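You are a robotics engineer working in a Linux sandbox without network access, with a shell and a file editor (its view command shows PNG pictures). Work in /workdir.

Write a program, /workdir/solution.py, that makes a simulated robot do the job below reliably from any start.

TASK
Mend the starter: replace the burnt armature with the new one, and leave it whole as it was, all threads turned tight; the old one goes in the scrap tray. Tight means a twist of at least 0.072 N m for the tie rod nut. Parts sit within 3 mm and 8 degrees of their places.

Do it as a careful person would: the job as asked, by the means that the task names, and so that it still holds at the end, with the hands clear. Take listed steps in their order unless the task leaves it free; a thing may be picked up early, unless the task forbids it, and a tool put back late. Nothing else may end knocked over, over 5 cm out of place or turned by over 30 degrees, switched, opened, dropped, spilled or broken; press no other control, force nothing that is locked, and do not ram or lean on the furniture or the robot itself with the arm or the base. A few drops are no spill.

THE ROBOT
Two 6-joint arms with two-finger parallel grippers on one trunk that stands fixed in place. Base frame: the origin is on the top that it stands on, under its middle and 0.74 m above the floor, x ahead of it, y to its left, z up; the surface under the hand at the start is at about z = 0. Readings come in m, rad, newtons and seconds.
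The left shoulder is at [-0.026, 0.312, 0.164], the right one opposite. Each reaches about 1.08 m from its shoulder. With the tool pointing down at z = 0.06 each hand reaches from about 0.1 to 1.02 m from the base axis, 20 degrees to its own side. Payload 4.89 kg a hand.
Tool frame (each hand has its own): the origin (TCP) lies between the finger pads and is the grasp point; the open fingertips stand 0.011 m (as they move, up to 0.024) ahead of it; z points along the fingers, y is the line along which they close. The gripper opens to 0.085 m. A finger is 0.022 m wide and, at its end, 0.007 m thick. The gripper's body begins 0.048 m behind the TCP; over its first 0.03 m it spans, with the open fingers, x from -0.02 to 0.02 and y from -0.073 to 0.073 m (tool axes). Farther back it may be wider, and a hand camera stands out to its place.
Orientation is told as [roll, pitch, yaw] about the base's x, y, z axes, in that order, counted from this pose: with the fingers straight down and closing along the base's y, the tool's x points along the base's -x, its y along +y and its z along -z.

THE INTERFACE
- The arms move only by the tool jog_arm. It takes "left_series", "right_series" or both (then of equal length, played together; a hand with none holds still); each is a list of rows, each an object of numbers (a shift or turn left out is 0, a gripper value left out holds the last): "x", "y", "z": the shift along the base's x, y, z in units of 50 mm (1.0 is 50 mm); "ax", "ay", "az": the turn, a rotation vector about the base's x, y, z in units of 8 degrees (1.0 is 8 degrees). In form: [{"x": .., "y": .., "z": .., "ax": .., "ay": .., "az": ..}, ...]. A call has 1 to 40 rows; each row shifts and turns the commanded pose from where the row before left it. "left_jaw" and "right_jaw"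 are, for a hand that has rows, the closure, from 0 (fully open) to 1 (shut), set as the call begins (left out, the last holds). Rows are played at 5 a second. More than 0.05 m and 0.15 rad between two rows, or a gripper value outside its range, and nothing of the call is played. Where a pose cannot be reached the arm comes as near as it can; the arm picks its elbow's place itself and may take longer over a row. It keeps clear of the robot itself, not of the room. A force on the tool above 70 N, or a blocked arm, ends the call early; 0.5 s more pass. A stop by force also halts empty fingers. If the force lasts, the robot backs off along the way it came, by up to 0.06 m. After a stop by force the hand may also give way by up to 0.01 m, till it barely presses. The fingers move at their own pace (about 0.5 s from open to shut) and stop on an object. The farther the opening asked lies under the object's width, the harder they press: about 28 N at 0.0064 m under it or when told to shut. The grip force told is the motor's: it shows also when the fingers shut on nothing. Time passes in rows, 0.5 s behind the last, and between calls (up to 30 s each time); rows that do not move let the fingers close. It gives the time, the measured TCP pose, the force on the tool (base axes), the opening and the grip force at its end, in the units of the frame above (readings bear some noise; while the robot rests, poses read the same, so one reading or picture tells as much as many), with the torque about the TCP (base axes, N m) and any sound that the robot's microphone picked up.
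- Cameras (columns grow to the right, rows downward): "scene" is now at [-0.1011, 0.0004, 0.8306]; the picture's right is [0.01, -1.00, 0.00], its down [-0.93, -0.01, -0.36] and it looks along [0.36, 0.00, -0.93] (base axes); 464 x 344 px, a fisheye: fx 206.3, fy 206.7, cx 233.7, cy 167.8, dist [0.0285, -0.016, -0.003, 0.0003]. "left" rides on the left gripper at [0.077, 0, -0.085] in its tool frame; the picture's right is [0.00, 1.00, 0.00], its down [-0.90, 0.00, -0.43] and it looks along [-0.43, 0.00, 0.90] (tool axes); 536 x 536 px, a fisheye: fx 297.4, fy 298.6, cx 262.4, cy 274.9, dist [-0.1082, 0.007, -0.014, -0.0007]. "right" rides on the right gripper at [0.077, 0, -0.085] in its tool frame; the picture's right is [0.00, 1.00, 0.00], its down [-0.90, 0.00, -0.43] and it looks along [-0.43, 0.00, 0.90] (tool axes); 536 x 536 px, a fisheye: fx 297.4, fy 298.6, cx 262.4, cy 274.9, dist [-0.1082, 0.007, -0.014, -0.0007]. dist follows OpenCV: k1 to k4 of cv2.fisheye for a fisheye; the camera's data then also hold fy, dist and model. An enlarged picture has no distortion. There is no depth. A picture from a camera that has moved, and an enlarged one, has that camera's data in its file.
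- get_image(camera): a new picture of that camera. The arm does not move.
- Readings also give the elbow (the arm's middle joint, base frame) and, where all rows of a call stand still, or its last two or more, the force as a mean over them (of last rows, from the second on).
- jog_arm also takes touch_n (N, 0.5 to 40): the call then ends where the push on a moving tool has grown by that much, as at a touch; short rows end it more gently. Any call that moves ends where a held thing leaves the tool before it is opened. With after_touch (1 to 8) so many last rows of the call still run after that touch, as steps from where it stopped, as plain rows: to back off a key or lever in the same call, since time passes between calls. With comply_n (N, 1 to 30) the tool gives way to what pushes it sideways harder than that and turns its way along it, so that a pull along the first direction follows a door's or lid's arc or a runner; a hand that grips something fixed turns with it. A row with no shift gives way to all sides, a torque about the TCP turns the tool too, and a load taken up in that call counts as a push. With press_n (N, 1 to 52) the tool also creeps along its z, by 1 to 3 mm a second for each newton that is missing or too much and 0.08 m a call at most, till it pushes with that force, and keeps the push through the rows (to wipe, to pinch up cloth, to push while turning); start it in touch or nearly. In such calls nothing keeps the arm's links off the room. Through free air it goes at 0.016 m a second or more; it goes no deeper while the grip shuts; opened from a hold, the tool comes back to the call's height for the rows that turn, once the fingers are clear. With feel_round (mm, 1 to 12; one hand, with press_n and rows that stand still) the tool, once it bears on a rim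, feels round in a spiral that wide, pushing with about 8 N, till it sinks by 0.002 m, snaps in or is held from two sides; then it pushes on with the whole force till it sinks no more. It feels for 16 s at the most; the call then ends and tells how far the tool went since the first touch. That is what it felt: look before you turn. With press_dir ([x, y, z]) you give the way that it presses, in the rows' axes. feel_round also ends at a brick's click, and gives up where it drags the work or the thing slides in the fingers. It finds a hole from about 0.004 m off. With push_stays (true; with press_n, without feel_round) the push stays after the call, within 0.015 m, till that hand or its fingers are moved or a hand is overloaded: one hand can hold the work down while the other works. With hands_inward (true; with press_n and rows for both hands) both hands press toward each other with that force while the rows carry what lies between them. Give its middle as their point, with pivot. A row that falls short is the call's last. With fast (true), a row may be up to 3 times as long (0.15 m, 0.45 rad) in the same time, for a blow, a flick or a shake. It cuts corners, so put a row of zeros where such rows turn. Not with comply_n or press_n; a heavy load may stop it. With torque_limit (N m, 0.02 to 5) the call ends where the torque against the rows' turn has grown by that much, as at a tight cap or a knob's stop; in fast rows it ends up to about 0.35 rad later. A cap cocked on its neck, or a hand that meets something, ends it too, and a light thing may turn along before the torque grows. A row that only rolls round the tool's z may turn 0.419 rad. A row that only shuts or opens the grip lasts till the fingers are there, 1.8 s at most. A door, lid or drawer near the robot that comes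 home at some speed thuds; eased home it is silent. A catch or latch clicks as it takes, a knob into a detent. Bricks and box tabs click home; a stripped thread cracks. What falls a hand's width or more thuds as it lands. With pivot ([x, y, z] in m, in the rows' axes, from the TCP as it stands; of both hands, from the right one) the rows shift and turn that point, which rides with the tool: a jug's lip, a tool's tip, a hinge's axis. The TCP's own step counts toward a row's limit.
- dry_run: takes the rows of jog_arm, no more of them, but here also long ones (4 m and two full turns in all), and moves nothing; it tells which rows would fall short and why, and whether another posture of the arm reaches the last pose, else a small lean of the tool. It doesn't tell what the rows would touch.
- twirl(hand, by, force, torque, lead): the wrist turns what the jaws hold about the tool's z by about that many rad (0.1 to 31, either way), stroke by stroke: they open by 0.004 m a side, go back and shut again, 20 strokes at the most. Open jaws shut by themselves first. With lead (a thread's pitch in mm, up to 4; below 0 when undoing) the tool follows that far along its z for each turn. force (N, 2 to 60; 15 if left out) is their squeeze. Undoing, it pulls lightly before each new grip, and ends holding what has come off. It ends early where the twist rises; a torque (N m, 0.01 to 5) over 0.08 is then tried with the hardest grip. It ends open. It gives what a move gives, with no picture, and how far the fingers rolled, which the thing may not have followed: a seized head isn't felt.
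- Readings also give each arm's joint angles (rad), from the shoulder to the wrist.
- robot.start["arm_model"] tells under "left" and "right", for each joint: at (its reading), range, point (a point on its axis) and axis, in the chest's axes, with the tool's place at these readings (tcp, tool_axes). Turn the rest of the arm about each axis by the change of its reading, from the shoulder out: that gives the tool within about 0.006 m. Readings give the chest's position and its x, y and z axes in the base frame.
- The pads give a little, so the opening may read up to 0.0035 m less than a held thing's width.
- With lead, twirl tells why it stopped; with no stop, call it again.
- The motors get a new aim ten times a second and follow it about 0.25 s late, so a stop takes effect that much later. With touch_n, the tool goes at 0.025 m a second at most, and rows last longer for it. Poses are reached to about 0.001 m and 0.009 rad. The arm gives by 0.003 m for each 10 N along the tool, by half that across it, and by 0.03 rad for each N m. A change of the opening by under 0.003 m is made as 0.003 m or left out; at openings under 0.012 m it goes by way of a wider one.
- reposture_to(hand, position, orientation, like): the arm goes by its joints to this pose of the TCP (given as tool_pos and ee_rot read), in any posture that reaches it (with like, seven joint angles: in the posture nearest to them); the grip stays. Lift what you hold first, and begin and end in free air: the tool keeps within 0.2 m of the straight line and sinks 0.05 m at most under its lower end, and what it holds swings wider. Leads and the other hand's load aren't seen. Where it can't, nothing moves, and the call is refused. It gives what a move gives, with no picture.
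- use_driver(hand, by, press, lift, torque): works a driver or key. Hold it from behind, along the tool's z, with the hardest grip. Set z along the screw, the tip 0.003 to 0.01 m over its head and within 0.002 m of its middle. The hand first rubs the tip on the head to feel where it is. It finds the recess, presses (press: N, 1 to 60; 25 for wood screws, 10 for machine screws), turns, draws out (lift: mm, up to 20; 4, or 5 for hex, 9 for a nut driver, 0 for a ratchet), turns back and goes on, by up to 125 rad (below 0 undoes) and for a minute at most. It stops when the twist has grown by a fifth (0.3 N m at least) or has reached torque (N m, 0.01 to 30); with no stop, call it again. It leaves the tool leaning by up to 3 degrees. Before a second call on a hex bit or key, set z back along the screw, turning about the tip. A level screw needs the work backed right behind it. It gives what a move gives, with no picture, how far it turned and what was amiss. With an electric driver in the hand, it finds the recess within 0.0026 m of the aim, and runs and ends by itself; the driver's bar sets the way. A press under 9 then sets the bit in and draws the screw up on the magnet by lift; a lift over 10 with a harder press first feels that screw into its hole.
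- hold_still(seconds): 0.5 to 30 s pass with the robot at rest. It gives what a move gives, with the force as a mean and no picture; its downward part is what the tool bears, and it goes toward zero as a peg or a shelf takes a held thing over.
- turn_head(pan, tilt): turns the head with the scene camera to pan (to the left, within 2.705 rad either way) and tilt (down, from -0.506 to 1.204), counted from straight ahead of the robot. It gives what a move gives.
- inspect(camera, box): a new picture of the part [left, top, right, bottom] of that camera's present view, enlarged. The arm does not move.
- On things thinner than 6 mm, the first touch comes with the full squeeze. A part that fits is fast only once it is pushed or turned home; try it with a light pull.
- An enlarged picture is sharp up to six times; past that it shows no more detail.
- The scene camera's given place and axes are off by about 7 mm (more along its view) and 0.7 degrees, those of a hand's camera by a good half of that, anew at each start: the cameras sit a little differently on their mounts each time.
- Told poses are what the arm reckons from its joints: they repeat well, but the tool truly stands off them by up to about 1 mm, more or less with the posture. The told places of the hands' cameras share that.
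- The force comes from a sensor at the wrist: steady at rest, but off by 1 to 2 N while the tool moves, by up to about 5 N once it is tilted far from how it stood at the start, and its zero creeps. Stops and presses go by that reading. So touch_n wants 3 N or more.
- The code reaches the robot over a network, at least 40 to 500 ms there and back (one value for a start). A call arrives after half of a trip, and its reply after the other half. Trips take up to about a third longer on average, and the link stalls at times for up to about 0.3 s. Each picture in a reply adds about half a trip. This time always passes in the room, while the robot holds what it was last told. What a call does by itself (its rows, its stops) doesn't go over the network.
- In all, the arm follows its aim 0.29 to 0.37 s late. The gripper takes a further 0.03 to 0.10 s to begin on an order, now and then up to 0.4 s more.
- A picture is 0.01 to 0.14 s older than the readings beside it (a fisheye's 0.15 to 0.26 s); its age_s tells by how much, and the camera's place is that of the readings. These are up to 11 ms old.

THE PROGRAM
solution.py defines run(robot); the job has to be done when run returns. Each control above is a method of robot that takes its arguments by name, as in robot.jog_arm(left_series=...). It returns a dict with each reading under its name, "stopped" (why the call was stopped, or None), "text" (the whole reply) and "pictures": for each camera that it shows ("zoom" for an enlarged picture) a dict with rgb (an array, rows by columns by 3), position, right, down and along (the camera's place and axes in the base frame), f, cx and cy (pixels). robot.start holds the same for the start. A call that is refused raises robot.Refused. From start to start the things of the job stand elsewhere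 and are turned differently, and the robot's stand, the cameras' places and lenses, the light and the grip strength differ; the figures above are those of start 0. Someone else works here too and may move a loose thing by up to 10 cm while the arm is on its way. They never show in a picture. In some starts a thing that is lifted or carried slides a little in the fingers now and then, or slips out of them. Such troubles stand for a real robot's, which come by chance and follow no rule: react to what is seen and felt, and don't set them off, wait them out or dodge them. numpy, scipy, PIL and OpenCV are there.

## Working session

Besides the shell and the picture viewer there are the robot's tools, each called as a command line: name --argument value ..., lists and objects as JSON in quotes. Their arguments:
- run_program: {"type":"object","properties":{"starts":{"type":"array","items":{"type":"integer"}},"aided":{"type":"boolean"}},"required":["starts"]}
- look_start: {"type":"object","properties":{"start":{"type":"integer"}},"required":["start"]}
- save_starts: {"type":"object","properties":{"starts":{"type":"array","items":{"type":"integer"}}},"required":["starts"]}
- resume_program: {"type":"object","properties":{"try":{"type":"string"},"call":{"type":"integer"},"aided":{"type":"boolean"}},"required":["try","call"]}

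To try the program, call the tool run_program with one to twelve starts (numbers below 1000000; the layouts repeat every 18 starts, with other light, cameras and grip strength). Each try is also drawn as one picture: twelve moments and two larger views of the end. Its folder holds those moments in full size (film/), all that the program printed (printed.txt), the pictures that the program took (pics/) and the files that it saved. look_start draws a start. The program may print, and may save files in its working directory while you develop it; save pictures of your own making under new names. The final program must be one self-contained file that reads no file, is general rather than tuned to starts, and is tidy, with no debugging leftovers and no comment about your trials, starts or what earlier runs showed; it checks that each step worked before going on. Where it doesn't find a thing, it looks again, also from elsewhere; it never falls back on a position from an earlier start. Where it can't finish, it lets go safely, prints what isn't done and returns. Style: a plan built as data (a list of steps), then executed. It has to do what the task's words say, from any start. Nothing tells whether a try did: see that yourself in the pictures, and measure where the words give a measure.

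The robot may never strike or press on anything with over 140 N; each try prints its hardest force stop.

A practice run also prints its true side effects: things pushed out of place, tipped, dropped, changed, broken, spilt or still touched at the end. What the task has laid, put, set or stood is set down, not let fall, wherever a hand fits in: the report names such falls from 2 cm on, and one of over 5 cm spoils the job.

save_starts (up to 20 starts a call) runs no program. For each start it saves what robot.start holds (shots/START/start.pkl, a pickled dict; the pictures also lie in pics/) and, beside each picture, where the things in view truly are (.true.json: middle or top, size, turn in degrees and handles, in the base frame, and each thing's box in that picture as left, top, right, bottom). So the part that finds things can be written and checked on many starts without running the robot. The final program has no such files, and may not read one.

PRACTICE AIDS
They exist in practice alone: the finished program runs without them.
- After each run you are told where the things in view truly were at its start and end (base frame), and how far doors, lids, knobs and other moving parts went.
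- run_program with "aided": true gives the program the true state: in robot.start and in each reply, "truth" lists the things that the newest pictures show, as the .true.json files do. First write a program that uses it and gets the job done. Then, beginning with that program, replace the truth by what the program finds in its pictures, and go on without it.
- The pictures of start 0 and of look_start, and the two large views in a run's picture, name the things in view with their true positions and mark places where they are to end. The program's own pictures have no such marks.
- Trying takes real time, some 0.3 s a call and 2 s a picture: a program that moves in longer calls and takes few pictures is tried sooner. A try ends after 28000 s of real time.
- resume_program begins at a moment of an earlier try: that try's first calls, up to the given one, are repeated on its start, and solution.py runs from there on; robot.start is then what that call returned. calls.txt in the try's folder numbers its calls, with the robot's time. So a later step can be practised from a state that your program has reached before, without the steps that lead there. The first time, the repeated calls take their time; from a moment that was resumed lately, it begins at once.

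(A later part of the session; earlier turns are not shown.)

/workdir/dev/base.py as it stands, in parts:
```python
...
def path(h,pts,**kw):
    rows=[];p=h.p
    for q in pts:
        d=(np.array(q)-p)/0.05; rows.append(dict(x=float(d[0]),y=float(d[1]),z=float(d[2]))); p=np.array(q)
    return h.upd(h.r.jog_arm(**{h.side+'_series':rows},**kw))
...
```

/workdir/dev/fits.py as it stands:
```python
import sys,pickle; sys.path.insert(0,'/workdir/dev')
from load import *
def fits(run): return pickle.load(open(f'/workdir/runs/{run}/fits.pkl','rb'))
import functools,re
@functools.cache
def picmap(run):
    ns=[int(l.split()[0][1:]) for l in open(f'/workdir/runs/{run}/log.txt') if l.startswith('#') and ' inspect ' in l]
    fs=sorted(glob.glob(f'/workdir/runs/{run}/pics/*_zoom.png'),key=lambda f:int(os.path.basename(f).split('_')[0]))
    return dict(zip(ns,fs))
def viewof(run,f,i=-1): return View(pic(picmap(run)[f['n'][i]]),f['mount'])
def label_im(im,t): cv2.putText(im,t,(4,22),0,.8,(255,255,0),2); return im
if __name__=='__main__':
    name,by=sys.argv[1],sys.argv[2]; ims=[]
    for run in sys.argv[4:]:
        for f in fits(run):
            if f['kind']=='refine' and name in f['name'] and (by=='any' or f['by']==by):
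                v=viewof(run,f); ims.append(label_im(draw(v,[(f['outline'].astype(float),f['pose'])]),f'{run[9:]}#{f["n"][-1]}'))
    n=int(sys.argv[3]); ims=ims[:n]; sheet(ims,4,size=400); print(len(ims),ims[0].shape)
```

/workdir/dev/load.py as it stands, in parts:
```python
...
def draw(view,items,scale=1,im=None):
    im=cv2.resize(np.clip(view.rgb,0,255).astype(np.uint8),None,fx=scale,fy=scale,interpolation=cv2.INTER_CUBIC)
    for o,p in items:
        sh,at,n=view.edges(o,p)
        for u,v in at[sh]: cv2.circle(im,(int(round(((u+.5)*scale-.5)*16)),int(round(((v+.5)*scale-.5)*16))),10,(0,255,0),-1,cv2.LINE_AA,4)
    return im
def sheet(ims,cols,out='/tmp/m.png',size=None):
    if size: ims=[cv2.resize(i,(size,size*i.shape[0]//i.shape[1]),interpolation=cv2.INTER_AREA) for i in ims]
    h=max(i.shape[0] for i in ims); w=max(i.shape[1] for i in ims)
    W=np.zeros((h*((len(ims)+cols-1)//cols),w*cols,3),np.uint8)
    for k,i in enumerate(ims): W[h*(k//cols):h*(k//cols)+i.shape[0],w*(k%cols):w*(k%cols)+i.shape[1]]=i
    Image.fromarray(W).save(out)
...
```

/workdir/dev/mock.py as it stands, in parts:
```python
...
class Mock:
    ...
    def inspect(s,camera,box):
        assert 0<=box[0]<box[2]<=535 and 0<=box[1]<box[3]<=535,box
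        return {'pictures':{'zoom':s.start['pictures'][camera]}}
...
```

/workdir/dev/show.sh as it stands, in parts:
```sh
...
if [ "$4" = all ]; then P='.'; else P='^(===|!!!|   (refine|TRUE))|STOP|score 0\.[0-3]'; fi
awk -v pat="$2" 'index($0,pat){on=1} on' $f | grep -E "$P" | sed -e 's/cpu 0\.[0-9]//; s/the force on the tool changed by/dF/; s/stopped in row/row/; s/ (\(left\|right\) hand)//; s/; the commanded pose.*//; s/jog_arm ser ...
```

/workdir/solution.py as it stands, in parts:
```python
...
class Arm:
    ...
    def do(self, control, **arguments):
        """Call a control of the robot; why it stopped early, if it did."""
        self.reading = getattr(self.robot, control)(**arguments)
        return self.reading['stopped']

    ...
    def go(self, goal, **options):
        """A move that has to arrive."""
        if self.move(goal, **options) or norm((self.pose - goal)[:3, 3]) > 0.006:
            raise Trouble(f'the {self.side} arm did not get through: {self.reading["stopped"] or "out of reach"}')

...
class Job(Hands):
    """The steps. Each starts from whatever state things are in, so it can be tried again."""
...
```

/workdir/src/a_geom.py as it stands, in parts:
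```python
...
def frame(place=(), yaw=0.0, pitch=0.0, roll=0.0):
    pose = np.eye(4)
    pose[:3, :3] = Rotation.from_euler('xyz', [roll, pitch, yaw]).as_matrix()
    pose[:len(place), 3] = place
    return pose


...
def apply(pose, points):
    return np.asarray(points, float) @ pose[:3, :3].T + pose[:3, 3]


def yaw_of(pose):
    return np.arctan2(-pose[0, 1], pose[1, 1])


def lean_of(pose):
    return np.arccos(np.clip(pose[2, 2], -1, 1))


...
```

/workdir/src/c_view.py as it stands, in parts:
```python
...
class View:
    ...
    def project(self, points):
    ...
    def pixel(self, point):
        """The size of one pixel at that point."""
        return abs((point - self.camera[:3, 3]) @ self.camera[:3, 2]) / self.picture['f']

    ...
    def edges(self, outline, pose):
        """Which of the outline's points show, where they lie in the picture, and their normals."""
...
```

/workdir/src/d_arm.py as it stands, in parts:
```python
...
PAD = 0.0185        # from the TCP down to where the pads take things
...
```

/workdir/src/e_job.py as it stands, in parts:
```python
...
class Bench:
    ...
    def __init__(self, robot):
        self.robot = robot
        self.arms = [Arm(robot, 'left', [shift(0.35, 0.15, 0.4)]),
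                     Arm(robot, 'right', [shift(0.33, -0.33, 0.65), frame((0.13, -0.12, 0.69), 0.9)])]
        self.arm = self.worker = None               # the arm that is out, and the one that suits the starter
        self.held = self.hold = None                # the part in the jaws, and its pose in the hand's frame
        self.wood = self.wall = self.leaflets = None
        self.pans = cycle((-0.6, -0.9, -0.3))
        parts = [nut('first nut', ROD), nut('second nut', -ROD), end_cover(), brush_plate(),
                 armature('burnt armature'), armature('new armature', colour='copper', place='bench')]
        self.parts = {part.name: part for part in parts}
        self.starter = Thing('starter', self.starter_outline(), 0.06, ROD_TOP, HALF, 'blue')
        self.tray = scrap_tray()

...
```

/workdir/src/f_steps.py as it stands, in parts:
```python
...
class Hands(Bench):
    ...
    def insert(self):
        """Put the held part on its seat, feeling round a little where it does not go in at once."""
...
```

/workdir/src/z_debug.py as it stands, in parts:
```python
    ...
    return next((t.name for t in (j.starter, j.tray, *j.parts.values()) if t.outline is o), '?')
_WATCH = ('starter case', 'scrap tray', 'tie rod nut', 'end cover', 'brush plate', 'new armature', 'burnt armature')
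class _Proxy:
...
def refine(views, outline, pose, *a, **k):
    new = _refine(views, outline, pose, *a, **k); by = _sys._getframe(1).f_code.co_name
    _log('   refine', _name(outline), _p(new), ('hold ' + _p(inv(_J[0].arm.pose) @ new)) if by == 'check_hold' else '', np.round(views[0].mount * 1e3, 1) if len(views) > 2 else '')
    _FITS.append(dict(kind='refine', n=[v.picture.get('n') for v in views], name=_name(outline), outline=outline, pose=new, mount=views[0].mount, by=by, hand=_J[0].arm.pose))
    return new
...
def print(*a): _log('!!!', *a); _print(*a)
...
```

```bash
cd /workdir && sed -n 515,545p runs/012_start0/log.txt | sed -e 's/ TEXT.*joints.*//; s/jog_arm series=/n/' | cut -c1-200; echo; sed -n 490,505p runs/012_start11/log.txt | sed -e 's/ TEXT.*joints.*//; s/jog_arm series=/n/' | cut -c1-200
```

```text
#322 t889 travel<sight<take<fit n2,ft_jaw=0.106 [227.8 -33.8 180.5 y88.9 l0.4] F[0.1, 0.3, -0.3] Mz0.02 w0.0759 g0.1
#323 t891 travel<sight<take<fit n4 [228.1 -34.2 61.0 y88.8 l0.2] F[0.2, 0.6, -0.4] Mz-0.01 w0.0759 g0.0
#324 t892 picture<sight<take<fit hold_still econds=0.5 [228.4 -34.5 61.1 y88.8 l0.3] F[0.0, 0.8, -0.2] Mz0.0 w0.0759 g0.0
#325 t0 picture<sight<take<fit inspect camera=left,box=[186, 201, 342, 357]
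   search brush plate r2 [227.9 -35.6 3.0 y89.1 l0.0] score 0.85 cpu 0.1
   refine brush plate [228.2 -35.0 1.9 y89.1 l0.0]  
#326 t894 line_up<straddle<take<fit n1 [227.5 -35.0 62.1 y89.3 l0.3] F[0.3, 0.3, 0.0] Mz-0.01 w0.0759 g0.0
#327 t895 line_up<straddle<take<fit n1 [228.3 -34.5 62.3 y89.3 l0.3] F[0.4, 0.4, 0.1] Mz-0.02 w0.0759 g0.0
#328 t896 line_up<straddle<take<fit n1 [228.7 -35.2 63.1 y88.8 l0.2] F[-0.1, -0.1, -0.4] Mz-0.01 w0.0759 g0.0
#329 t897 line_up<straddle<take<fit n1 [227.6 -35.5 62.1 y89.3 l0.2] F[-0.2, 0.1, -0.1] Mz-0.01 w0.0759 g0.1
#330 t898 line_up<straddle<take<fit n1 [228.5 -34.8 62.0 y89.2 l0.1] F[0.1, -0.2, 0.1] Mz-0.01 w0.0759 g0.0
#331 t902 straddle<take<fit n12,ouch_n=5 [228.7 -34.9 27.6 y88.9 l0.2] F[0.0, -0.1, -0.1] Mz-0.01 w0.0759 g0.0
#332 t903 line_up<straddle<take<fit n1 [228.7 -34.9 27.7 y88.9 l0.2] F[0.2, 0.3, -0.1] Mz-0.01 w0.0759 g0.0
#333 t904 line_up<straddle<take<fit n1 [227.5 -34.8 26.8 y88.9 l0.2] F[0.0, 0.6, 0.0] Mz-0.01 w0.0759 g0.1
#334 t905 line_up<straddle<take<fit n1 [228.2 -35.7 26.9 y89.4 l0.4] F[0.1, 0.1, 0.3] Mz-0.02 w0.0759 g0.1
#335 t906 line_up<straddle<take<fit n1 [228.5 -34.4 27.9 y88.9 l0.2] F[0.4, 0.6, -0.4] Mz-0.02 w0.0759 g0.0
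#336 t907 line_up<straddle<take<fit n1 [227.6 -35.1 27.9 y89.4 l0.2] F[-0.1, 0.7, -0.2] Mz0.0 w0.0759 g0.1
#337 t909 jaws<take<fit n3,ft_jaw=1.0 [227.8 -35.5 28.0 y89.4 l0.2] F[0.4, -0.3, 2.5] Mz-0.01 w0.0556 g28.0
   TRUE brush plate [0.227, -0.034] y-91.0 l0 z0.0
#338 t916 take<fit n39,ouch_n=6.0 [227.5 -34.9 148.8 y89.4 l0.2] F[0.1, 0.2, -0.6] Mz-0.01 w0.0 g22.9 STOP stopped in row 31 (left hand): the held thing left the tool; the commanded pose is now the me
#339 t917 picture<check_hold<take<fit hold_still econds=0.5 [227.5 -34.9 148.9 y89.4 l0.2] F[0.0, 0.1, -0.1] Mz-0.02 w0.0 g22.3
#340 t0 picture<check_hold<take<fit inspect camera=left,box=[165, 215, 359, 409]
!!! fit: the brush plate has left the jaws
#341 t919 recover hold_still econds=1 [227.5 -34.9 148.9 y89.4 l0.2] F[0.3, 0.0, -0.4] Mz-0.01 w0.0 g22.3
#342 t921 jaws<recover n3,ft_jaw=0.882 [227.5 -34.9 148.9 y89.4 l0.2] F[0.0, 0.2, -0.3] Mz-0.03 w0.01 g0.1
#343 t923 recover n4 [227.6 -35.2 181.1 y89.4 l0.2] F[0.3, 0.3, -0.7] Mz-0.01 w0.01 g0.1
#344 t924 travel<look<find<sight n3 [228.6 45.3 185.8 y89.4 l0.3] F[-0.2, 0.0, -0.1] Mz-0.01 w0.01 g0.0
#345 t926 picture<look<find<sight hold_still econds=0.5 [228.6 45.1 185.9 y89.4 l0.2] F[0.0, -0.1, -0.1] Mz-0.01 w0.01 g0.0
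#346 t0 picture<look<find<sight inspect camera=left,box=[211, 82, 316, 187]
   search brush plate r8 [228.2 -34.3 0.0 y89.1 l0.0] score 0.80 cpu 0.2
   refine brush plate [228.2 -34.7 0.0 y89.1 l0.0]  

#320 t949 travel<sight<take<fit n3,ft_jaw=0.106 [373.1 -309.4 180.6 y-90.0 l0.3] F[-0.4, -0.5, -0.3] Mz0.0 w0.076 g0.1
#321 t950 travel<sight<take<fit n4 [372.8 -309.3 60.5 y-90.5 l0.3] F[-0.3, -0.6, 0.7] Mz0.0 w0.076 g0.0
#322 t952 picture<sight<take<fit hold_still econds=0.5 [372.8 -309.3 60.7 y-90.5 l0.3] F[-0.1, -0.4, 0.8] Mz0.0 w0.076 g0.1
#323 t0 picture<sight<take<fit inspect camera=left,box=[182, 218, 329, 365]
   search brush plate r2 [372.2 -307.6 2.0 y89.7 l0.0] score 0.87 cpu 0.1
   refine brush plate [372.3 -307.8 1.9 y90.2 l0.0]  
#324 t954 line_up<straddle<take<fit n1 [371.9 -308.3 62.6 y-90.0 l0.2] F[-0.3, -0.3, 0.1] Mz-0.02 w0.076 g0.0
#325 t955 line_up<straddle<take<fit n1 [372.7 -307.7 62.9 y-89.5 l0.3] F[-1.2, -0.2, 0.3] Mz-0.02 w0.076 g0.1
#326 t956 line_up<straddle<take<fit n1 [372.3 -307.1 61.6 y-89.5 l0.4] F[-0.9, 0.0, 0.6] Mz-0.02 w0.076 g0.2
#327 t958 line_up<straddle<take<fit n1 [372.4 -308.3 62.9 y-90.0 l0.2] F[-0.3, -0.1, -0.1] Mz-0.01 w0.076 g0.0
#328 t959 line_up<straddle<take<fit n1 [371.9 -307.5 62.8 y-90.0 l0.2] F[-0.5, -0.2, 0.1] Mz-0.02 w0.076 g0.1
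#329 t962 straddle<take<fit n12,ouch_n=5 [372.2 -307.8 27.4 y-89.6 l0.2] F[-0.1, 0.1, 0.3] Mz-0.02 w0.076 g0.0
#330 t964 jaws<take<fit n3,ft_jaw=1.0 [372.2 -307.8 27.7 y-89.6 l0.2] F[-0.3, 0.1, 0.4] Mz-0.02 w0.0556 g21.1
   TRUE brush plate [0.372, -0.309] y-90.0 l0 z0.0
#331 t973 take<fit n39,ouch_n=6.0 [372.2 -307.2 183.3 y-89.6 l0.2] F[0.2, -0.1, -0.6] Mz-0.01 w0.0556 g21.1
   TRUE brush plate [0.372, -0.308] y-90.0 l0 z0.156
```

```bash
cd /workdir && awk '/STEP fit \[.new arm/{on=1} on' runs/012_start8/log.txt | sed -e 's/ TEXT.*joints.*//; s/jog_arm series=/n/; s/the force on the tool changed by/dF/; s/; the commanded.*//' | grep -v "line_up\|inspect" | sed -n 8,62p | cut -c1-175
```

```text
   refine new armature [388.4 -147.6 20.0 y176.5 l90.0]  
#254 t778 travel<sight<take<fit n13,ft_jaw=0.529 [296.0 -142.7 180.7 y-3.5 l0.2] F[-0.3, -0.6, 0.0] Mz0.0 w0.0404 g0.0
#255 t779 travel<sight<take<fit n3 [296.5 -141.4 70.7 y-3.3 l0.2] F[0.2, -0.6, -0.3] Mz0.0 w0.0404 g0.0
#256 t780 picture<sight<take<fit hold_still econds=0.5 [296.5 -141.4 71.2 y-3.3 l0.2] F[0.2, -0.7, -0.2] Mz0.01 w0.0404 g0.1
   search new armature r2 [389.1 -148.3 20.0 y176.5 l90.0] score 0.52 cpu 0.1
   refine new armature [388.5 -148.1 20.6 y176.7 l90.0]  
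#260 t787 straddle<take<fit n12,ouch_n=5 [296.7 -143.1 36.1 y-3.3 l0.2] F[0.0, -0.9, -0.3] Mz0.02 w0.0404 g0.1
#261 t788 jaws<take<fit n3,ft_jaw=1.0 [296.8 -143.1 36.3 y-3.4 l0.4] F[-0.3, -0.9, 0.6] Mz0.0 w0.0216 g21.1
#262 t797 take<fit n40,ouch_n=10.4 [295.9 -142.8 195.7 y-3.3 l0.2] F[-0.4, -0.4, -5.5] Mz0.0 w0.0216 g22.1
   TRUE new armature [0.331, -0.145] y92.0 l61 z0.116
#263 t802 take<fit n18,ouch_n=10.4 [296.7 -142.8 267.8 y-3.3 l0.2] F[-0.6, -0.5, -5.6] Mz-0.01 w0.0216 g22.2
   TRUE new armature [0.331, -0.145] y92.0 l60 z0.188
#264 t803 picture<check_hold<take<fit hold_still econds=0.5 [296.8 -142.9 267.8 y-3.3 l0.2] F[-0.5, -0.6, -5.6] Mz0.0 w0.0216 g21.8
   TRUE new armature [0.332, -0.145] y92.0 l60 z0.188
   search new armature r4 [329.2 -145.2 164.4 y-3.2 l20.1] score 0.39 cpu 0.4
   refine new armature [329.3 -144.5 164.4 y-3.2 l20.0] hold [32.8 0.5 -103.4 y0.1 l20.1] 
#266 t808 travel<look<find<insert n12 [354.4 -364.4 273.0 y-90.4 l0.1] F[-0.1, -0.1, -4.8] Mz-0.01 w0.0216 g22.0
   TRUE new armature [0.354, -0.399] y5.0 l60 z0.193
#267 t809 picture<look<find<insert hold_still econds=0.5 [354.4 -364.3 272.9 y-90.4 l0.1] F[-0.1, -0.4, -5.0] Mz0.0 w0.0216 g21.9
   search starter r8 [355.1 -284.4 0.0 y89.7 l0.0] score 0.87 cpu 0.4
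   refine starter [355.1 -284.6 0.0 y89.7 l0.0]  
#269 t812 travel<insert<fit n3 [349.9 -276.0 268.0 y-90.3 l20.0] F[-0.7, -1.1, -5.3] Mz-0.07 w0.0216 g22.4
   TRUE new armature [0.35, -0.297] y9.0 l38 z0.167
#270 t813 picture<check_hold<insert<fit hold_still econds=0.5 [349.7 -276.0 267.5 y-90.4 l20.1] F[-0.6, -1.2, -5.3] Mz-0.06 w0.0216 g21.8
   TRUE new armature [0.349, -0.297] y9.0 l37 z0.166
   search new armature r4 [349.0 -267.7 163.9 y-90.3 l1.4] score 0.49 cpu 0.4
   refine new armature [349.0 -267.7 163.9 y-90.3 l1.6] hold [27.8 -0.3 -100.1 y0.2 l18.5] 
   TRUE new armature [0.351, -0.302] y9.0 l38 z0.167
#273 t820 insert<fit n24,ouch_n=9.4 [354.8 -286.6 211.6 y-90.4 l18.2] F[0.0, -0.2, -4.7] Mz-0.03 w0.0216 g22.2 STOP stopped in row 18 (left hand): dF as much as was asked
   TRUE new armature [0.354, -0.309] y8.0 l40 z0.112
!!! fit: the new armature met something over the starter
#274 t821 recover hold_still econds=1 [354.8 -286.8 212.4 y-90.4 l18.6] F[-1.3, -1.7, -4.5] Mz-0.08 w0.0216 g22.6
   TRUE new armature [0.354, -0.309] y8.0 l39 z0.112
#275 t823 recover n6 [351.3 -277.1 266.7 y-90.4 l18.7] F[-0.4, -1.3, -4.6] Mz-0.05 w0.0216 g21.7
   TRUE new armature [0.35, -0.299] y9.0 l38 z0.166
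#276 t825 travel<look<find<insert n3 [354.9 -365.1 272.8 y-90.3 l0.2] F[0.4, -0.5, -4.9] Mz0.0 w0.0216 g22.1
   TRUE new armature [0.355, -0.399] y7.0 l53 z0.186
#277 t826 picture<look<find<insert hold_still econds=0.5 [354.9 -365.3 272.9 y-90.4 l0.2] F[-0.7, -0.4, -5.5] Mz0.0 w0.0216 g21.4
   TRUE new armature [0.355, -0.383] y11.0 l11 z0.167
   search starter r8 [355.1 -284.6 0.0 y89.7 l0.0] score 0.88 cpu 0.4
   refine starter [355.2 -284.3 0.0 y89.8 l0.0]  
#279 t828 travel<insert<fit n3 [352.3 -280.8 268.1 y-90.4 l18.4] F[-0.1, -0.9, -5.2] Mz-0.03 w0.0216 g22.0
   TRUE new armature [0.352, -0.282] y11.0 l7 z0.16
#280 t830 picture<check_hold<insert<fit hold_still econds=0.5 [352.5 -280.9 267.9 y-90.4 l18.4] F[-0.2, -0.8, -4.9] Mz-0.03 w0.0216 g20.9
   search new armature r4 [351.7 -268.1 169.5 y-90.4 l8.5] score 0.47 cpu 0.5
   refine new armature [351.6 -268.1 169.4 y-90.4 l8.6] hold [18.9 -0.5 -97.5 y0.2 l9.8] 
   TRUE new armature [0.356, -0.29] y12.0 l1 z0.161
   TRUE new armature [0.356, -0.292] y11.0 l1 z0.163
   TRUE new armature [0.356, -0.291] y12.0 l1 z0.162
#285 t840 insert<fit n24,ouch_n=9.4 [356.8 -281.9 171.7 y-90.6 l9.7] F[-0.5, -0.9, -5.1] Mz-0.02 w0.0216 g22.2
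   TRUE new armature [0.356, -0.291] y11.0 l1 z0.067
#286 t847 lower<insert<fit n40,ouch_n=9.4 [356.3 -281.1 145.1 y-90.7 l9.7] F[-0.6, -0.6, -6.1] Mz-0.03 w0.0216 g21.3 STOP stopped in row 31 (left hand): dF as much as was aske
   TRUE new armature [0.355, -0.286] y11.0 l7 z0.038
#287 t849 insert<fit n7 [356.4 -282.0 171.2 y-90.6 l9.8] F[-0.3, -1.3, -5.8] Mz-0.03 w0.0216 g21.8
   TRUE new armature [0.355, -0.287] y11.0 l7 z0.064
```

```bash
cd /workdir && cat > /tmp/t.py <<'EOF'
import sys; sys.path.insert(0,'/workdir/dev')
from fits import *
G={'first nut':.008,'second nut':.008,'end cover':.010,'brush plate':.007,'burnt armature':.092,'new armature':.092}
for run in ('012_start0','012_start8','012_start11','012_start16'):
    for f in fits(run):
        if f['kind']=='refine' and f['by']=='check_hold':
            h=inv(f['hand'])@f['pose']; o=f['outline'].astype(float); v=viewof(run,f)
            if run[-1]=='8' and f['name']=='new armature' and f['n'][0]<500: continue
            nom=f['hand']@frame((0,0,-PAD-G[f['name']]),yaw_of(h))
            sh,a,n=v.edges(o,nom); b=v.project(apply(f['pose'],o[:,:3]))
            d=np.sqrt(np.mean(np.sum((b-a)[sh]*n[sh],1)**2))*v.pixel(nom[:3,3])
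            c=inv(f['hand'])@refine([v],o,nom,(.002,.002,0,0,0,.03*('arm' not in f['name'])),reaches=(12,8,4,3,2,1.5))
            print(run[4:],f['n'],f['name'][:9],(h[:3,3]*1e3).round(1),round(np.degrees(lean_of(h)),1),'disp %.2f'%(d*1e3),'xy only',(c[:2,3]*1e3).round(1))
EOF
python3 /tmp/t.py
```

```text
start0 [67] first nut [ -0.3  -0.  -26.5] 3.0 disp 0.22 xy only [0.  0.2]
start0 [72] first nut [ -0.9  -0.1 -26.5] 8.8 disp 0.58 xy only [0.  0.1]
start0 [134] second nu [  2.3  -0.3 -29.3] 5.3 disp 0.86 xy only [0.4 0.3]
start0 [142] second nu [  2.6  -0.4 -31. ] 8.1 disp 0.74 xy only [0.5 0.2]
start0 [165] end cover [  2.   -0.  -29.8] 0.8 disp 0.66 xy only [0.4 0.2]
start0 [170] end cover [  1.2  -0.  -29.3] 0.7 disp 0.36 xy only [ 0.2 -0.1]
start0 [200] brush pla [  1.4   0.1 -25.3] 1.9 disp 0.88 xy only [1.1 0.1]
start0 [205] brush pla [  0.7   0.1 -25.4] 2.2 disp 0.46 xy only [0.7 0. ]
start0 [228] burnt arm [   0.9   -0.4 -110.5] 0.2 disp 0.66 xy only [ 0.8 -0.1]
start0 [281] new armat [   0.4    0.5 -110.4] 0.6 disp 1.22 xy only [-0.1  0.2]
start0 [287] new armat [   1.5   -1.1 -115. ] 1.3 disp 1.20 xy only [0.7 0.2]
start0 [363] brush pla [  1.9  -0.1 -29.5] 2.2 disp 1.08 xy only [-1.3 -0.2]
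start0 [370] brush pla [  0.8   0.5 -28.3] 1.8 disp 1.13 xy only [-1.2  0.3]
start0 [403] end cover [ -1.6   0.1 -27. ] 0.2 disp 0.67 xy only [-0.3 -0. ]
start0 [409] end cover [ -1.4   0.2 -27. ] 0.2 disp 0.62 xy only [0.7 0.2]
start8 [73] first nut [ -1.6   0.  -24.8] 3.1 disp 0.27 xy only [0.5 0.1]
start8 [78] first nut [ -2.1  -0.1 -24.8] 6.2 disp 0.39 xy only [0.3 0. ]
start8 [129] second nu [  3.2   0.1 -30.7] 5.5 disp 0.76 xy only [0.5 0.4]
start8 [137] second nu [  4.9   0.3 -35.4] 11.2 disp 0.80 xy only [ 0.1 -0.1]
start8 [165] end cover [  0.3   0.1 -28. ] 0.4 disp 0.44 xy only [ 0.7 -0. ]
start8 [170] end cover [ -0.4   0.3 -28. ] 0.4 disp 0.26 xy only [0.1 0.1]
start8 [196] brush pla [ -0.8   0.2 -25.1] 0.7 disp 0.50 xy only [-0.2  0.1]
start8 [201] brush pla [  1.3   0.2 -26.7] 2.1 disp 0.27 xy only [-0.1  0.1]
start8 [226] burnt arm [   1.4    0.9 -107.5] 1.5 disp 1.33 xy only [1.4 0.5]
start8 [506] new armat [   5.2   -0.2 -114.7] 1.7 disp 1.52 xy only [-0.8  0.1]
start8 [512] new armat [   0.8   -0.8 -113.1] 0.3 disp 1.26 xy only [-0.4 -0.5]
start8 [545] brush pla [  1.1  -0.1 -28. ] 2.8 disp 0.97 xy only [-0.6 -0.3]
start8 [551] brush pla [ -0.7  -0.  -26.1] 0.6 disp 0.76 xy only [-0.7 -0.3]
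start8 [594] end cover [ -1.   -0.1 -28.3] 0.3 disp 0.59 xy only [-1.  0.]
start8 [600] end cover [ -0.9  -0.2 -28.3] 0.7 disp 0.66 xy only [-1.3 -0.4]
start8 [632] first nut [  0.2  -0.1 -26.4] 0.2 disp 0.17 xy only [ 0.2 -0.1]
start8 [638] first nut [  0.7  -0.1 -27.9] 2.7 disp 0.20 xy only [ 0.  -0.1]
start8 [706] second nu [  0.7  -0.4 -26.5] 2.6 disp 0.83 xy only [0.7 0.1]
start8 [712] second nu [ -0.9  -0.1 -25.1] 5.3 disp 0.74 xy only [0.5 0.1]
start11 [78] first nut [  3.6   0.7 -31. ] 2.9 disp 0.78 xy only [0.3 0.1]
start11 [83] first nut [  1.8   1.3 -29.5] 5.6 disp 1.07 xy only [0.3 0.5]
start11 [135] second nu [ -1.    1.  -26.5] 5.7 disp 0.77 xy only [-0.2  0.3]
start11 [140] second nu [  2.5   0.6 -31.1] 8.4 disp 0.73 xy only [0.5 0.2]
start11 [163] end cover [  2.8   0.3 -29.4] 0.2 disp 1.35 xy only [0.7 0.1]
start11 [168] end cover [  0.7   0.6 -27.5] 0.1 disp 1.06 xy only [1.8 0.9]
start11 [183] end cover [  1.7   0.7 -28.7] 0.8 disp 1.06 xy only [1.2 0.9]
start11 [208] brush pla [ -0.3   0.7 -24.7] 0.2 disp 0.60 xy only [0.4 0.9]
start11 [213] brush pla [  0.2   0.8 -25.1] 0.2 disp 0.65 xy only [0.5 0.8]
start11 [242] burnt arm [   2.2    1.1 -113.4] 0.3 disp 1.28 xy only [0.3 0.6]
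start11 [295] new armat [   0.6   -0.4 -113.6] 0.8 disp 0.72 xy only [ 0.1 -0.2]
start11 [301] new armat [  -1.    -0.7 -110.1] 1.1 disp 1.16 xy only [-0.1 -0.1]
start11 [333] brush pla [  2.3  -0.7 -28.5] 2.4 disp 0.68 xy only [-0.  -0.6]
start16 [76] first nut [ -0.3  -0.  -25.2] 2.9 disp 0.80 xy only [ 0.5 -0.1]
start16 [84] first nut [  2.4  -0.4 -29.5] 5.5 disp 0.91 xy only [ 0.5 -0.3]
start16 [141] second nu [  0.3  -0.2 -27.9] 5.7 disp 0.38 xy only [ 0.1 -0. ]
start16 [146] second nu [ -1.   -1.  -26.4] 5.7 disp 0.77 xy only [-0.1 -0.4]
start16 [175] end cover [  1.4  -0.1 -29.7] 1.9 disp 0.38 xy only [-0.5 -0.2]
start16 [180] end cover [  0.8  -0.4 -29.3] 1.7 disp 0.55 xy only [-0.1 -0.2]
start16 [211] brush pla [ -1.    0.2 -23.5] 0.2 disp 0.53 xy only [0.3 0.2]
```

```bash
cd /workdir && cat > /tmp/t.py <<'EOF'
import sys; sys.path.insert(0,'/workdir/dev')
from fits import *
for run in ('012_start0','012_start11'):
    P=[]
    for f in fits(run):
        if f['kind']=='refine' and f['by'] in('check_hold','sight','find'):
            v=viewof(run,f); P.append(apply(inv(f['hand']),v.told[:3,3]))
    P=np.array(P)*1e3; print(run,len(P),P.mean(0),P.std(0),np.abs(P-P.mean(0)).max(0))
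ims=[]
for run,ns in (('012_start11',(163,168,183)),('012_start0',(403,409,363,287,281))):
    for f in fits(run):
        if f['kind']=='refine' and f['by']=='check_hold' and f['n'][0] in ns:
            h=inv(f['hand'])@f['pose']; o=f['outline'].astype(float); v=viewof(run,f)
            g={'end cover':.01,'brush plate':.007}.get(f['name'],.092)
            nom=f['hand']@frame((0,0,-PAD-g),yaw_of(h))
            c=refine([v],o,nom,(.002,.002,0,0,0,.03*('arm' not in f['name'])),reaches=(12,8,4,3,2,1.5))
            ims.append(label_im(draw(v,[(o,c)]),f'{run[9:]}#{f["n"][0]}'))
sheet(ims,4,size=480)
EOF
python3 /tmp/t.py
```

```text
012_start0 59 [-76.63   0.41  85.94] [0.36 0.19 0.15] [0.91 0.49 0.48]
012_start11 39 [-77.03   0.31  86.05] [0.3  0.45 0.16] [0.75 1.11 0.41]
```

```bash
cd /workdir && grep -B1 "twist<" runs/012_start8/log.txt | grep "^#" | sed -e 's/ F\[.*//; s/jog_arm series=/n/' | head -24 | cut -c1-110
```

```text
#772 t2027 line_up<straddle<tighten n1 [354.7 -245.6 153.7 y-111.3 l0.4]
#773 t2028 twist<tighten hold_still econds=0.5 [355.4 -245.0 153.7 y-111.2 l0.3]
#774 t2029 twist<tighten hold_still econds=0.5 [355.4 -245.0 153.6 y-111.2 l0.3]
#775 t2031 twist<tighten hold_still econds=0.5 [355.4 -245.0 153.6 y-111.2 l0.3]
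#776 t2032 twist<tighten hold_still econds=0.5 [355.4 -245.0 153.6 y-111.2 l0.3]
#778 t2035 tighten n1 [355.6 -244.8 153.7 y-116.3 l0.5]
#779 t2036 twist<tighten hold_still econds=0.5 [355.6 -244.8 153.7 y-116.4 l0.4]
#780 t2037 twist<tighten hold_still econds=0.5 [355.6 -244.8 153.7 y-116.4 l0.4]
#781 t2039 twist<tighten hold_still econds=0.5 [355.6 -244.8 153.7 y-116.4 l0.4]
#782 t2040 twist<tighten hold_still econds=0.5 [355.6 -244.9 153.7 y-116.4 l0.4]
#801 t2066 line_up<straddle<tighten n1 [355.2 -322.8 155.5 y-84.2 l0.3]
#802 t2067 twist<tighten hold_still econds=0.5 [355.1 -322.8 155.5 y-84.2 l0.3]
#803 t2068 twist<tighten hold_still econds=0.5 [355.1 -322.8 155.6 y-84.2 l0.3]
#804 t2070 twist<tighten hold_still econds=0.5 [355.1 -322.8 155.6 y-84.2 l0.3]
#805 t2071 twist<tighten hold_still econds=0.5 [355.1 -322.8 155.5 y-84.2 l0.3]
#808 t2075 twist<tighten hold_still econds=0.5 [355.0 -322.7 155.7 y-89.8 l0.3]
#809 t2076 twist<tighten hold_still econds=0.5 [355.0 -322.7 155.7 y-89.8 l0.3]
#810 t2078 twist<tighten hold_still econds=0.5 [355.0 -322.7 155.7 y-89.8 l0.3]
#811 t2079 twist<tighten hold_still econds=0.5 [355.0 -322.7 155.7 y-89.8 l0.3]
#813 t2081 twist<tighten hold_still econds=0.5 [355.1 -322.7 155.6 y-95.7 l0.3]
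#814 t2083 twist<tighten hold_still econds=0.5 [355.1 -322.7 155.6 y-95.7 l0.3]
#815 t2084 twist<tighten hold_still econds=0.5 [355.1 -322.7 155.6 y-95.7 l0.3]
#816 t2085 twist<tighten hold_still econds=0.5 [355.1 -322.7 155.6 y-95.7 l0.3]
#818 t2088 twist<tighten hold_still econds=0.5 [355.2 -322.8 155.6 y-101.2 l0.2]
```

View /tmp/m.png

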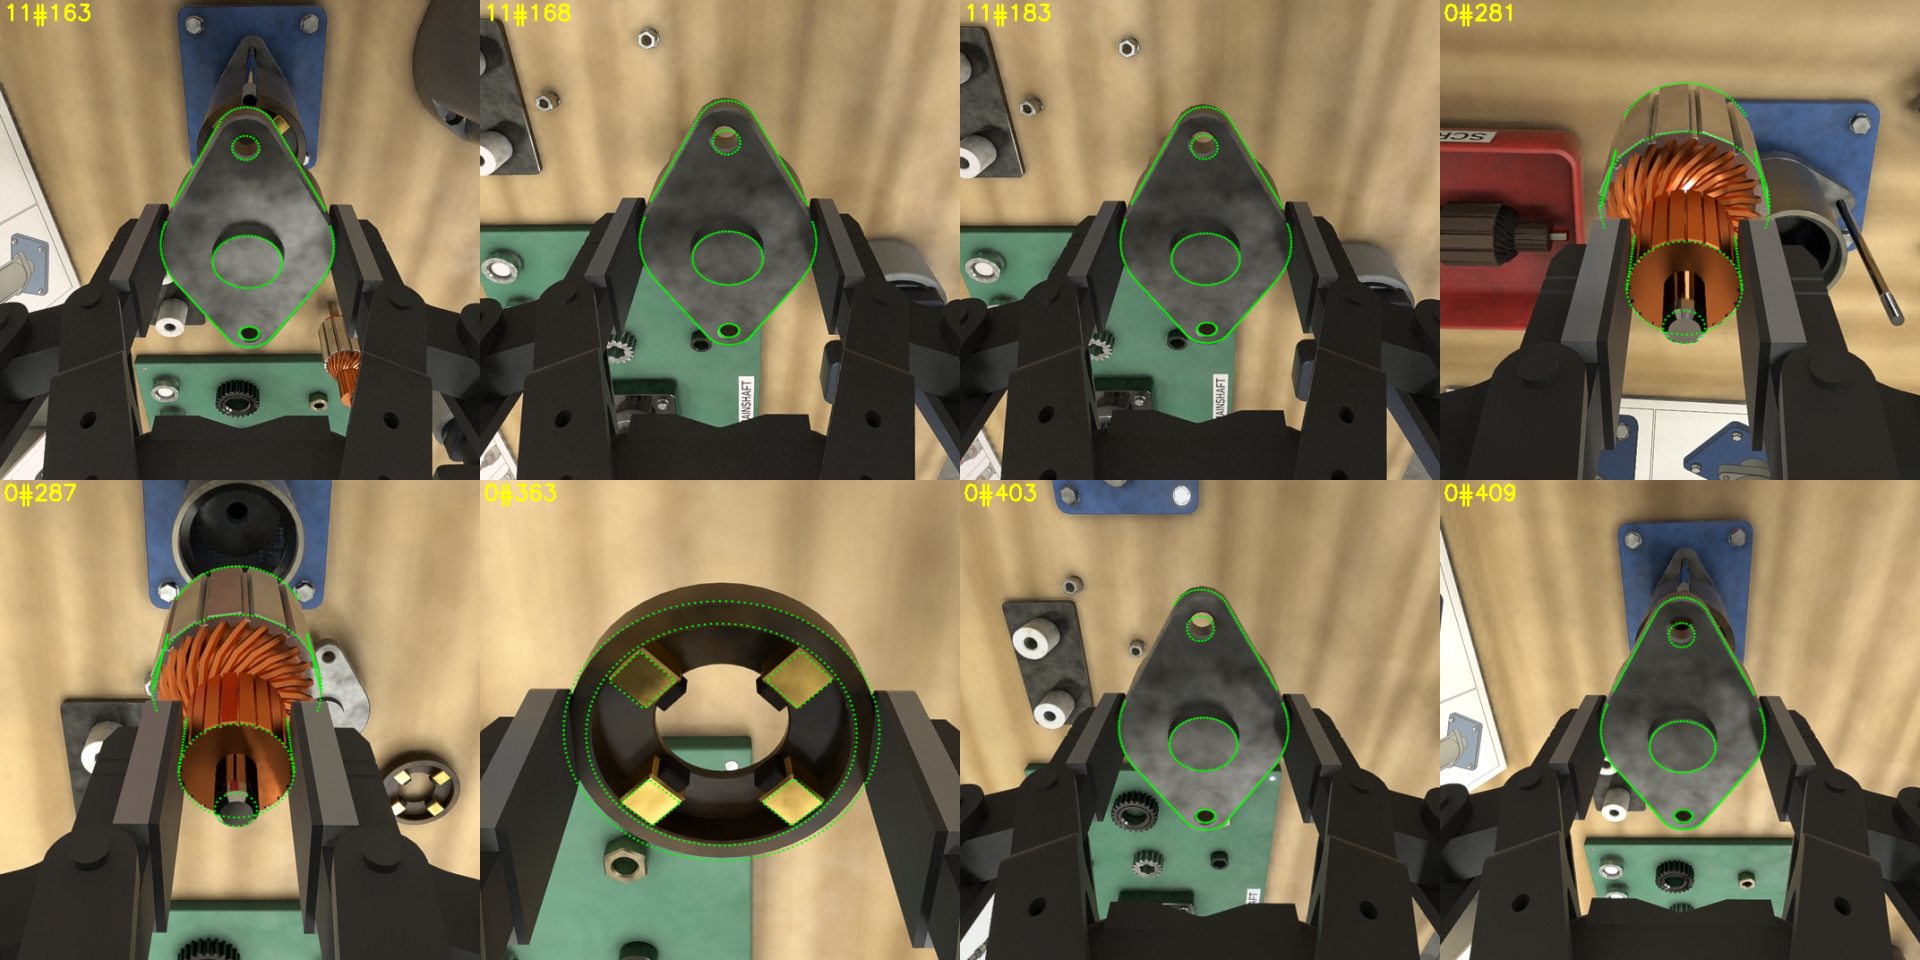

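```bash
cd /workdir && cat src/[a-y]_*.py > solution.py && cat >> solution.py <<'EOF'

def run(robot):
    np.set_printoptions(precision=2, suppress=True, linewidth=200)
    job = Job(robot)
    for arm in job.arms:
        for stop in arm.way_to_rest: arm.go(stop)
    arm = job.arms[0]; G = frame((.355, -.28, .25), -1.57)
    arm.go(G); arm.do('hold_still', seconds=1)
    rng = np.random.default_rng(0); cmd = np.zeros(3); base = arm.pose
    def s(p): d = inv(G) @ p; return np.r_[(p[:3, 3] - base[:3, 3] - cmd) * 1e3, Rotation.from_matrix(d[:3, :3]).as_rotvec() * 1e3]
    for k in range(22):
        d = rng.normal(size=3) * (.0005 if k < 16 else .01) * (k % 8 != 7); cmd += d
        arm.do('jog_arm', left_series=[dict(zip('xyz', (d / .05).tolist()))]); a = arm.pose
        arm.do('hold_still', seconds=.5); b = arm.pose
        c = apply(inv(b), robot.inspect(camera='left', box=[200, 200, 300, 300])['pictures']['zoom']['position']) if k % 2 == 0 else np.zeros(3)
        arm.do('hold_still', seconds=.5); e = arm.pose
        print('cmd', cmd * 1e3, 'jog', s(a), 'still', s(b), 'd2', np.abs(s(e) - s(b)).max().round(1), 'cam', c * 1e3)
EOF
```

```text
(no output)
```

run_program --starts '[0]' --aided true

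```text
start 0: the program ran to its end; ended at 96 s after 82 calls; force stops 0; side effects: none; picture: runs/015_start0/film.png
truly, at the start (base frame, m): new armature middle [0.255, -0.289, 0.054], turned 7.0 degrees; brush plate middle [0.355, -0.235, 0.099], turned -90.0 degrees; end cover middle [0.355, -0.235, 0.118], turned -90.0 degrees; tie rod nut middle [0.355, -0.196, 0.134], turned -90.0 degrees; tie rod nut middle [0.355, -0.274, 0.134], turned -90.0 degrees; scrap top [0.384, -0.428, 0.004], turned -91.0 degrees; scrap tray middle [0.384, -0.428, 0.02], turned -91.0 degrees; starter case middle [0.355, -0.235, 0.071], turned -90.0 degrees; armature stand middle [0.44, -0.04, 0.015], turned -90.0 degrees; thrust collar middle [0.46, 0.115, 0.022], turned -90.0 degrees; black gear middle [0.377, 0.135, 0.019], turned -90.0 degrees; shaft nut middle [0.28, 0.145, 0.018], turned -90.0 degrees; thrust collar middle [0.46, 0.177, 0.022], turned -90.0 degrees; small splined gear middle [0.37, 0.23, 0.019], turned -90.0 degrees; starter motor leaflet middle [0.646, -0.264, 0.133], turned -94.0 degrees; bronze bush middle [0.455, 0.238, 0.02], turned -90.0 degrees
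truly, at the end (base frame, m): new armature middle [0.255, -0.289, 0.054], turned 7.0 degrees; brush plate middle [0.355, -0.235, 0.099], turned -90.0 degrees; end cover middle [0.355, -0.235, 0.118], turned -90.0 degrees; tie rod nut middle [0.355, -0.196, 0.134], turned -90.0 degrees; tie rod nut middle [0.355, -0.274, 0.134], turned -90.0 degrees; scrap top [0.384, -0.428, 0.004], turned -91.0 degrees; starter case middle [0.355, -0.235, 0.071], turned -90.0 degrees; scrap tray middle [0.384, -0.428, 0.02], turned -91.0 degrees; starter motor leaflet middle [0.646, -0.264, 0.133], turned -94.0 degrees; armature stand middle [0.44, -0.04, 0.015], turned -90.0 degrees
 cam [0. 0. 0.]
cmd [-1.03 -0.28 -0.45] jog [-0.17  0.58  0.35  4.01  1.99 -6.  ] still [-0.17  0.58  0.35  4.   -0.01 -6.  ] d2 0.0 cam [-76.7   -0.25  86.1 ]
cmd [-1.39 -0.55 -0.61] jog [ 0.19 -0.45 -0.39  4.01  1.99 -6.  ] still [ 0.29 -0.25 -0.19  4.   -0.01 -6.  ] d2 0.0 cam [0. 0. 0.]
cmd [-1.19 -0.03 -0.68] jog [ 0.09 -0.77 -0.12  4.   -0.01 -6.  ] still [ 0.09 -0.77 -0.12  4.   -0.01 -6.  ] d2 0.0 cam [-77.2   -0.06  86.1 ]
cmd [-1.19 -0.03 -0.68] jog [ 0.09 -0.77 -0.12  4.   -0.01 -6.  ] still [ 0.09 -0.77 -0.12  4.   -0.01 -6.  ] d2 0.0 cam [0. 0. 0.]
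cmd [-0.74  0.01 -1.05] jog [-0.36 -0.81  0.25  4.   -0.01 -6.  ] still [-0.36 -0.81  0.25  4.   -0.01 -6.  ] d2 0.0 cam [-77.2   -0.06  86.1 ]
cmd [-1.2  -0.21 -0.94] jog [ 0.1  -0.59  0.14  4.   -0.01 -6.  ] still [ 0.1  -0.59  0.14  4.   -0.01 -6.  ] d2 0.0 cam [0. 0. 0.]
cmd [-1.7  -0.32 -1.02] jog [-0.2  -0.38  0.02  4.01  1.99 -6.  ] still [ 0.   -0.38 -0.08  4.   -0.01 -6.  ] d2 0.0 cam [-77.2   -0.36  86.3 ]
cmd [-1.43 -0.21 -0.84] jog [-0.27 -0.49 -0.26  4.   -0.01 -6.  ] still [-0.27 -0.49 -0.26  4.   -0.01 -6.  ] d2 0.0 cam [0. 0. 0.]
cmd [-1.76 -0.28 -0.45] jog [ 0.06 -0.42 -0.65  4.   -0.01 -6.  ] still [ 0.06 -0.42 -0.65  4.   -0.01 -6.  ] d2 0.0 cam [-77.2   -0.36  86.3 ]
cmd [-1.01 -0.91  0.31] jog [ 0.21  0.31 -0.11  4.   -0.01 -6.  ] still [ 0.21  0.31 -0.11  4.   -0.01 -6.  ] d2 0.1 cam [0. 0. 0.]
cmd [-0.34 -0.52  0.44] jog [-0.46 -0.08 -0.24  4.   -0.01 -6.  ] still [-0.46  0.02 -0.24  4.   -0.01 -6.  ] d2 0.1 cam [-77.2   -0.26  86.  ]
cmd [-0.34 -0.52  0.44] jog [-0.46 -0.08 -0.24  4.   -0.01 -6.  ] still [-0.46  0.02 -0.24  4.   -0.01 -6.  ] d2 0.1 cam [0. 0. 0.]
cmd [17.68 12.64  4.02] jog [ 0.12  0.36 -0.32  2.   -0.01 -6.  ] still [ 0.12  0.36 -0.12  4.01  1.99 -6.  ] d2 0.0 cam [-77.07  -0.46  86.05]
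cmd [ 5.59 12.59 10.58] jog [-0.09  0.01 -0.28  4.   -0.01 -6.  ] still [-0.09 -0.09 -0.08  4.   -0.01 -6.  ] d2 0.0 cam [0. 0. 0.]
cmd [-7.29 16.54 14.88] jog [ 0.39  0.26 -0.28  4.   -0.01 -4.  ] still [ 0.29  0.26 -0.28  4.01  1.99 -6.  ] d2 2.0 cam [-77.47  -0.26  85.85]
cmd [-0.33  4.7   8.26] jog [ 0.03  0.5   0.24  4.01  1.99 -6.  ] still [ 0.13  0.4   0.24  4.   -0.01 -6.  ] d2 0.0 cam [0. 0. 0.]
cmd [-4.69 -7.   25.66] jog [-0.41  0.1  -0.46  4.01  1.99 -6.  ] still [-0.21  0.3   0.04  4.   -0.01 -6.  ] d2 0.0 cam [-77.1   -0.36  86.  ]
cmd [-9.65 -3.71 23.07] jog [ 0.15  0.21  0.13  4.01  1.99 -6.  ] still [ 0.25  0.11  0.13  4.01  1.99 -6.  ] d2 2.0 cam [0. 0. 0.]
```

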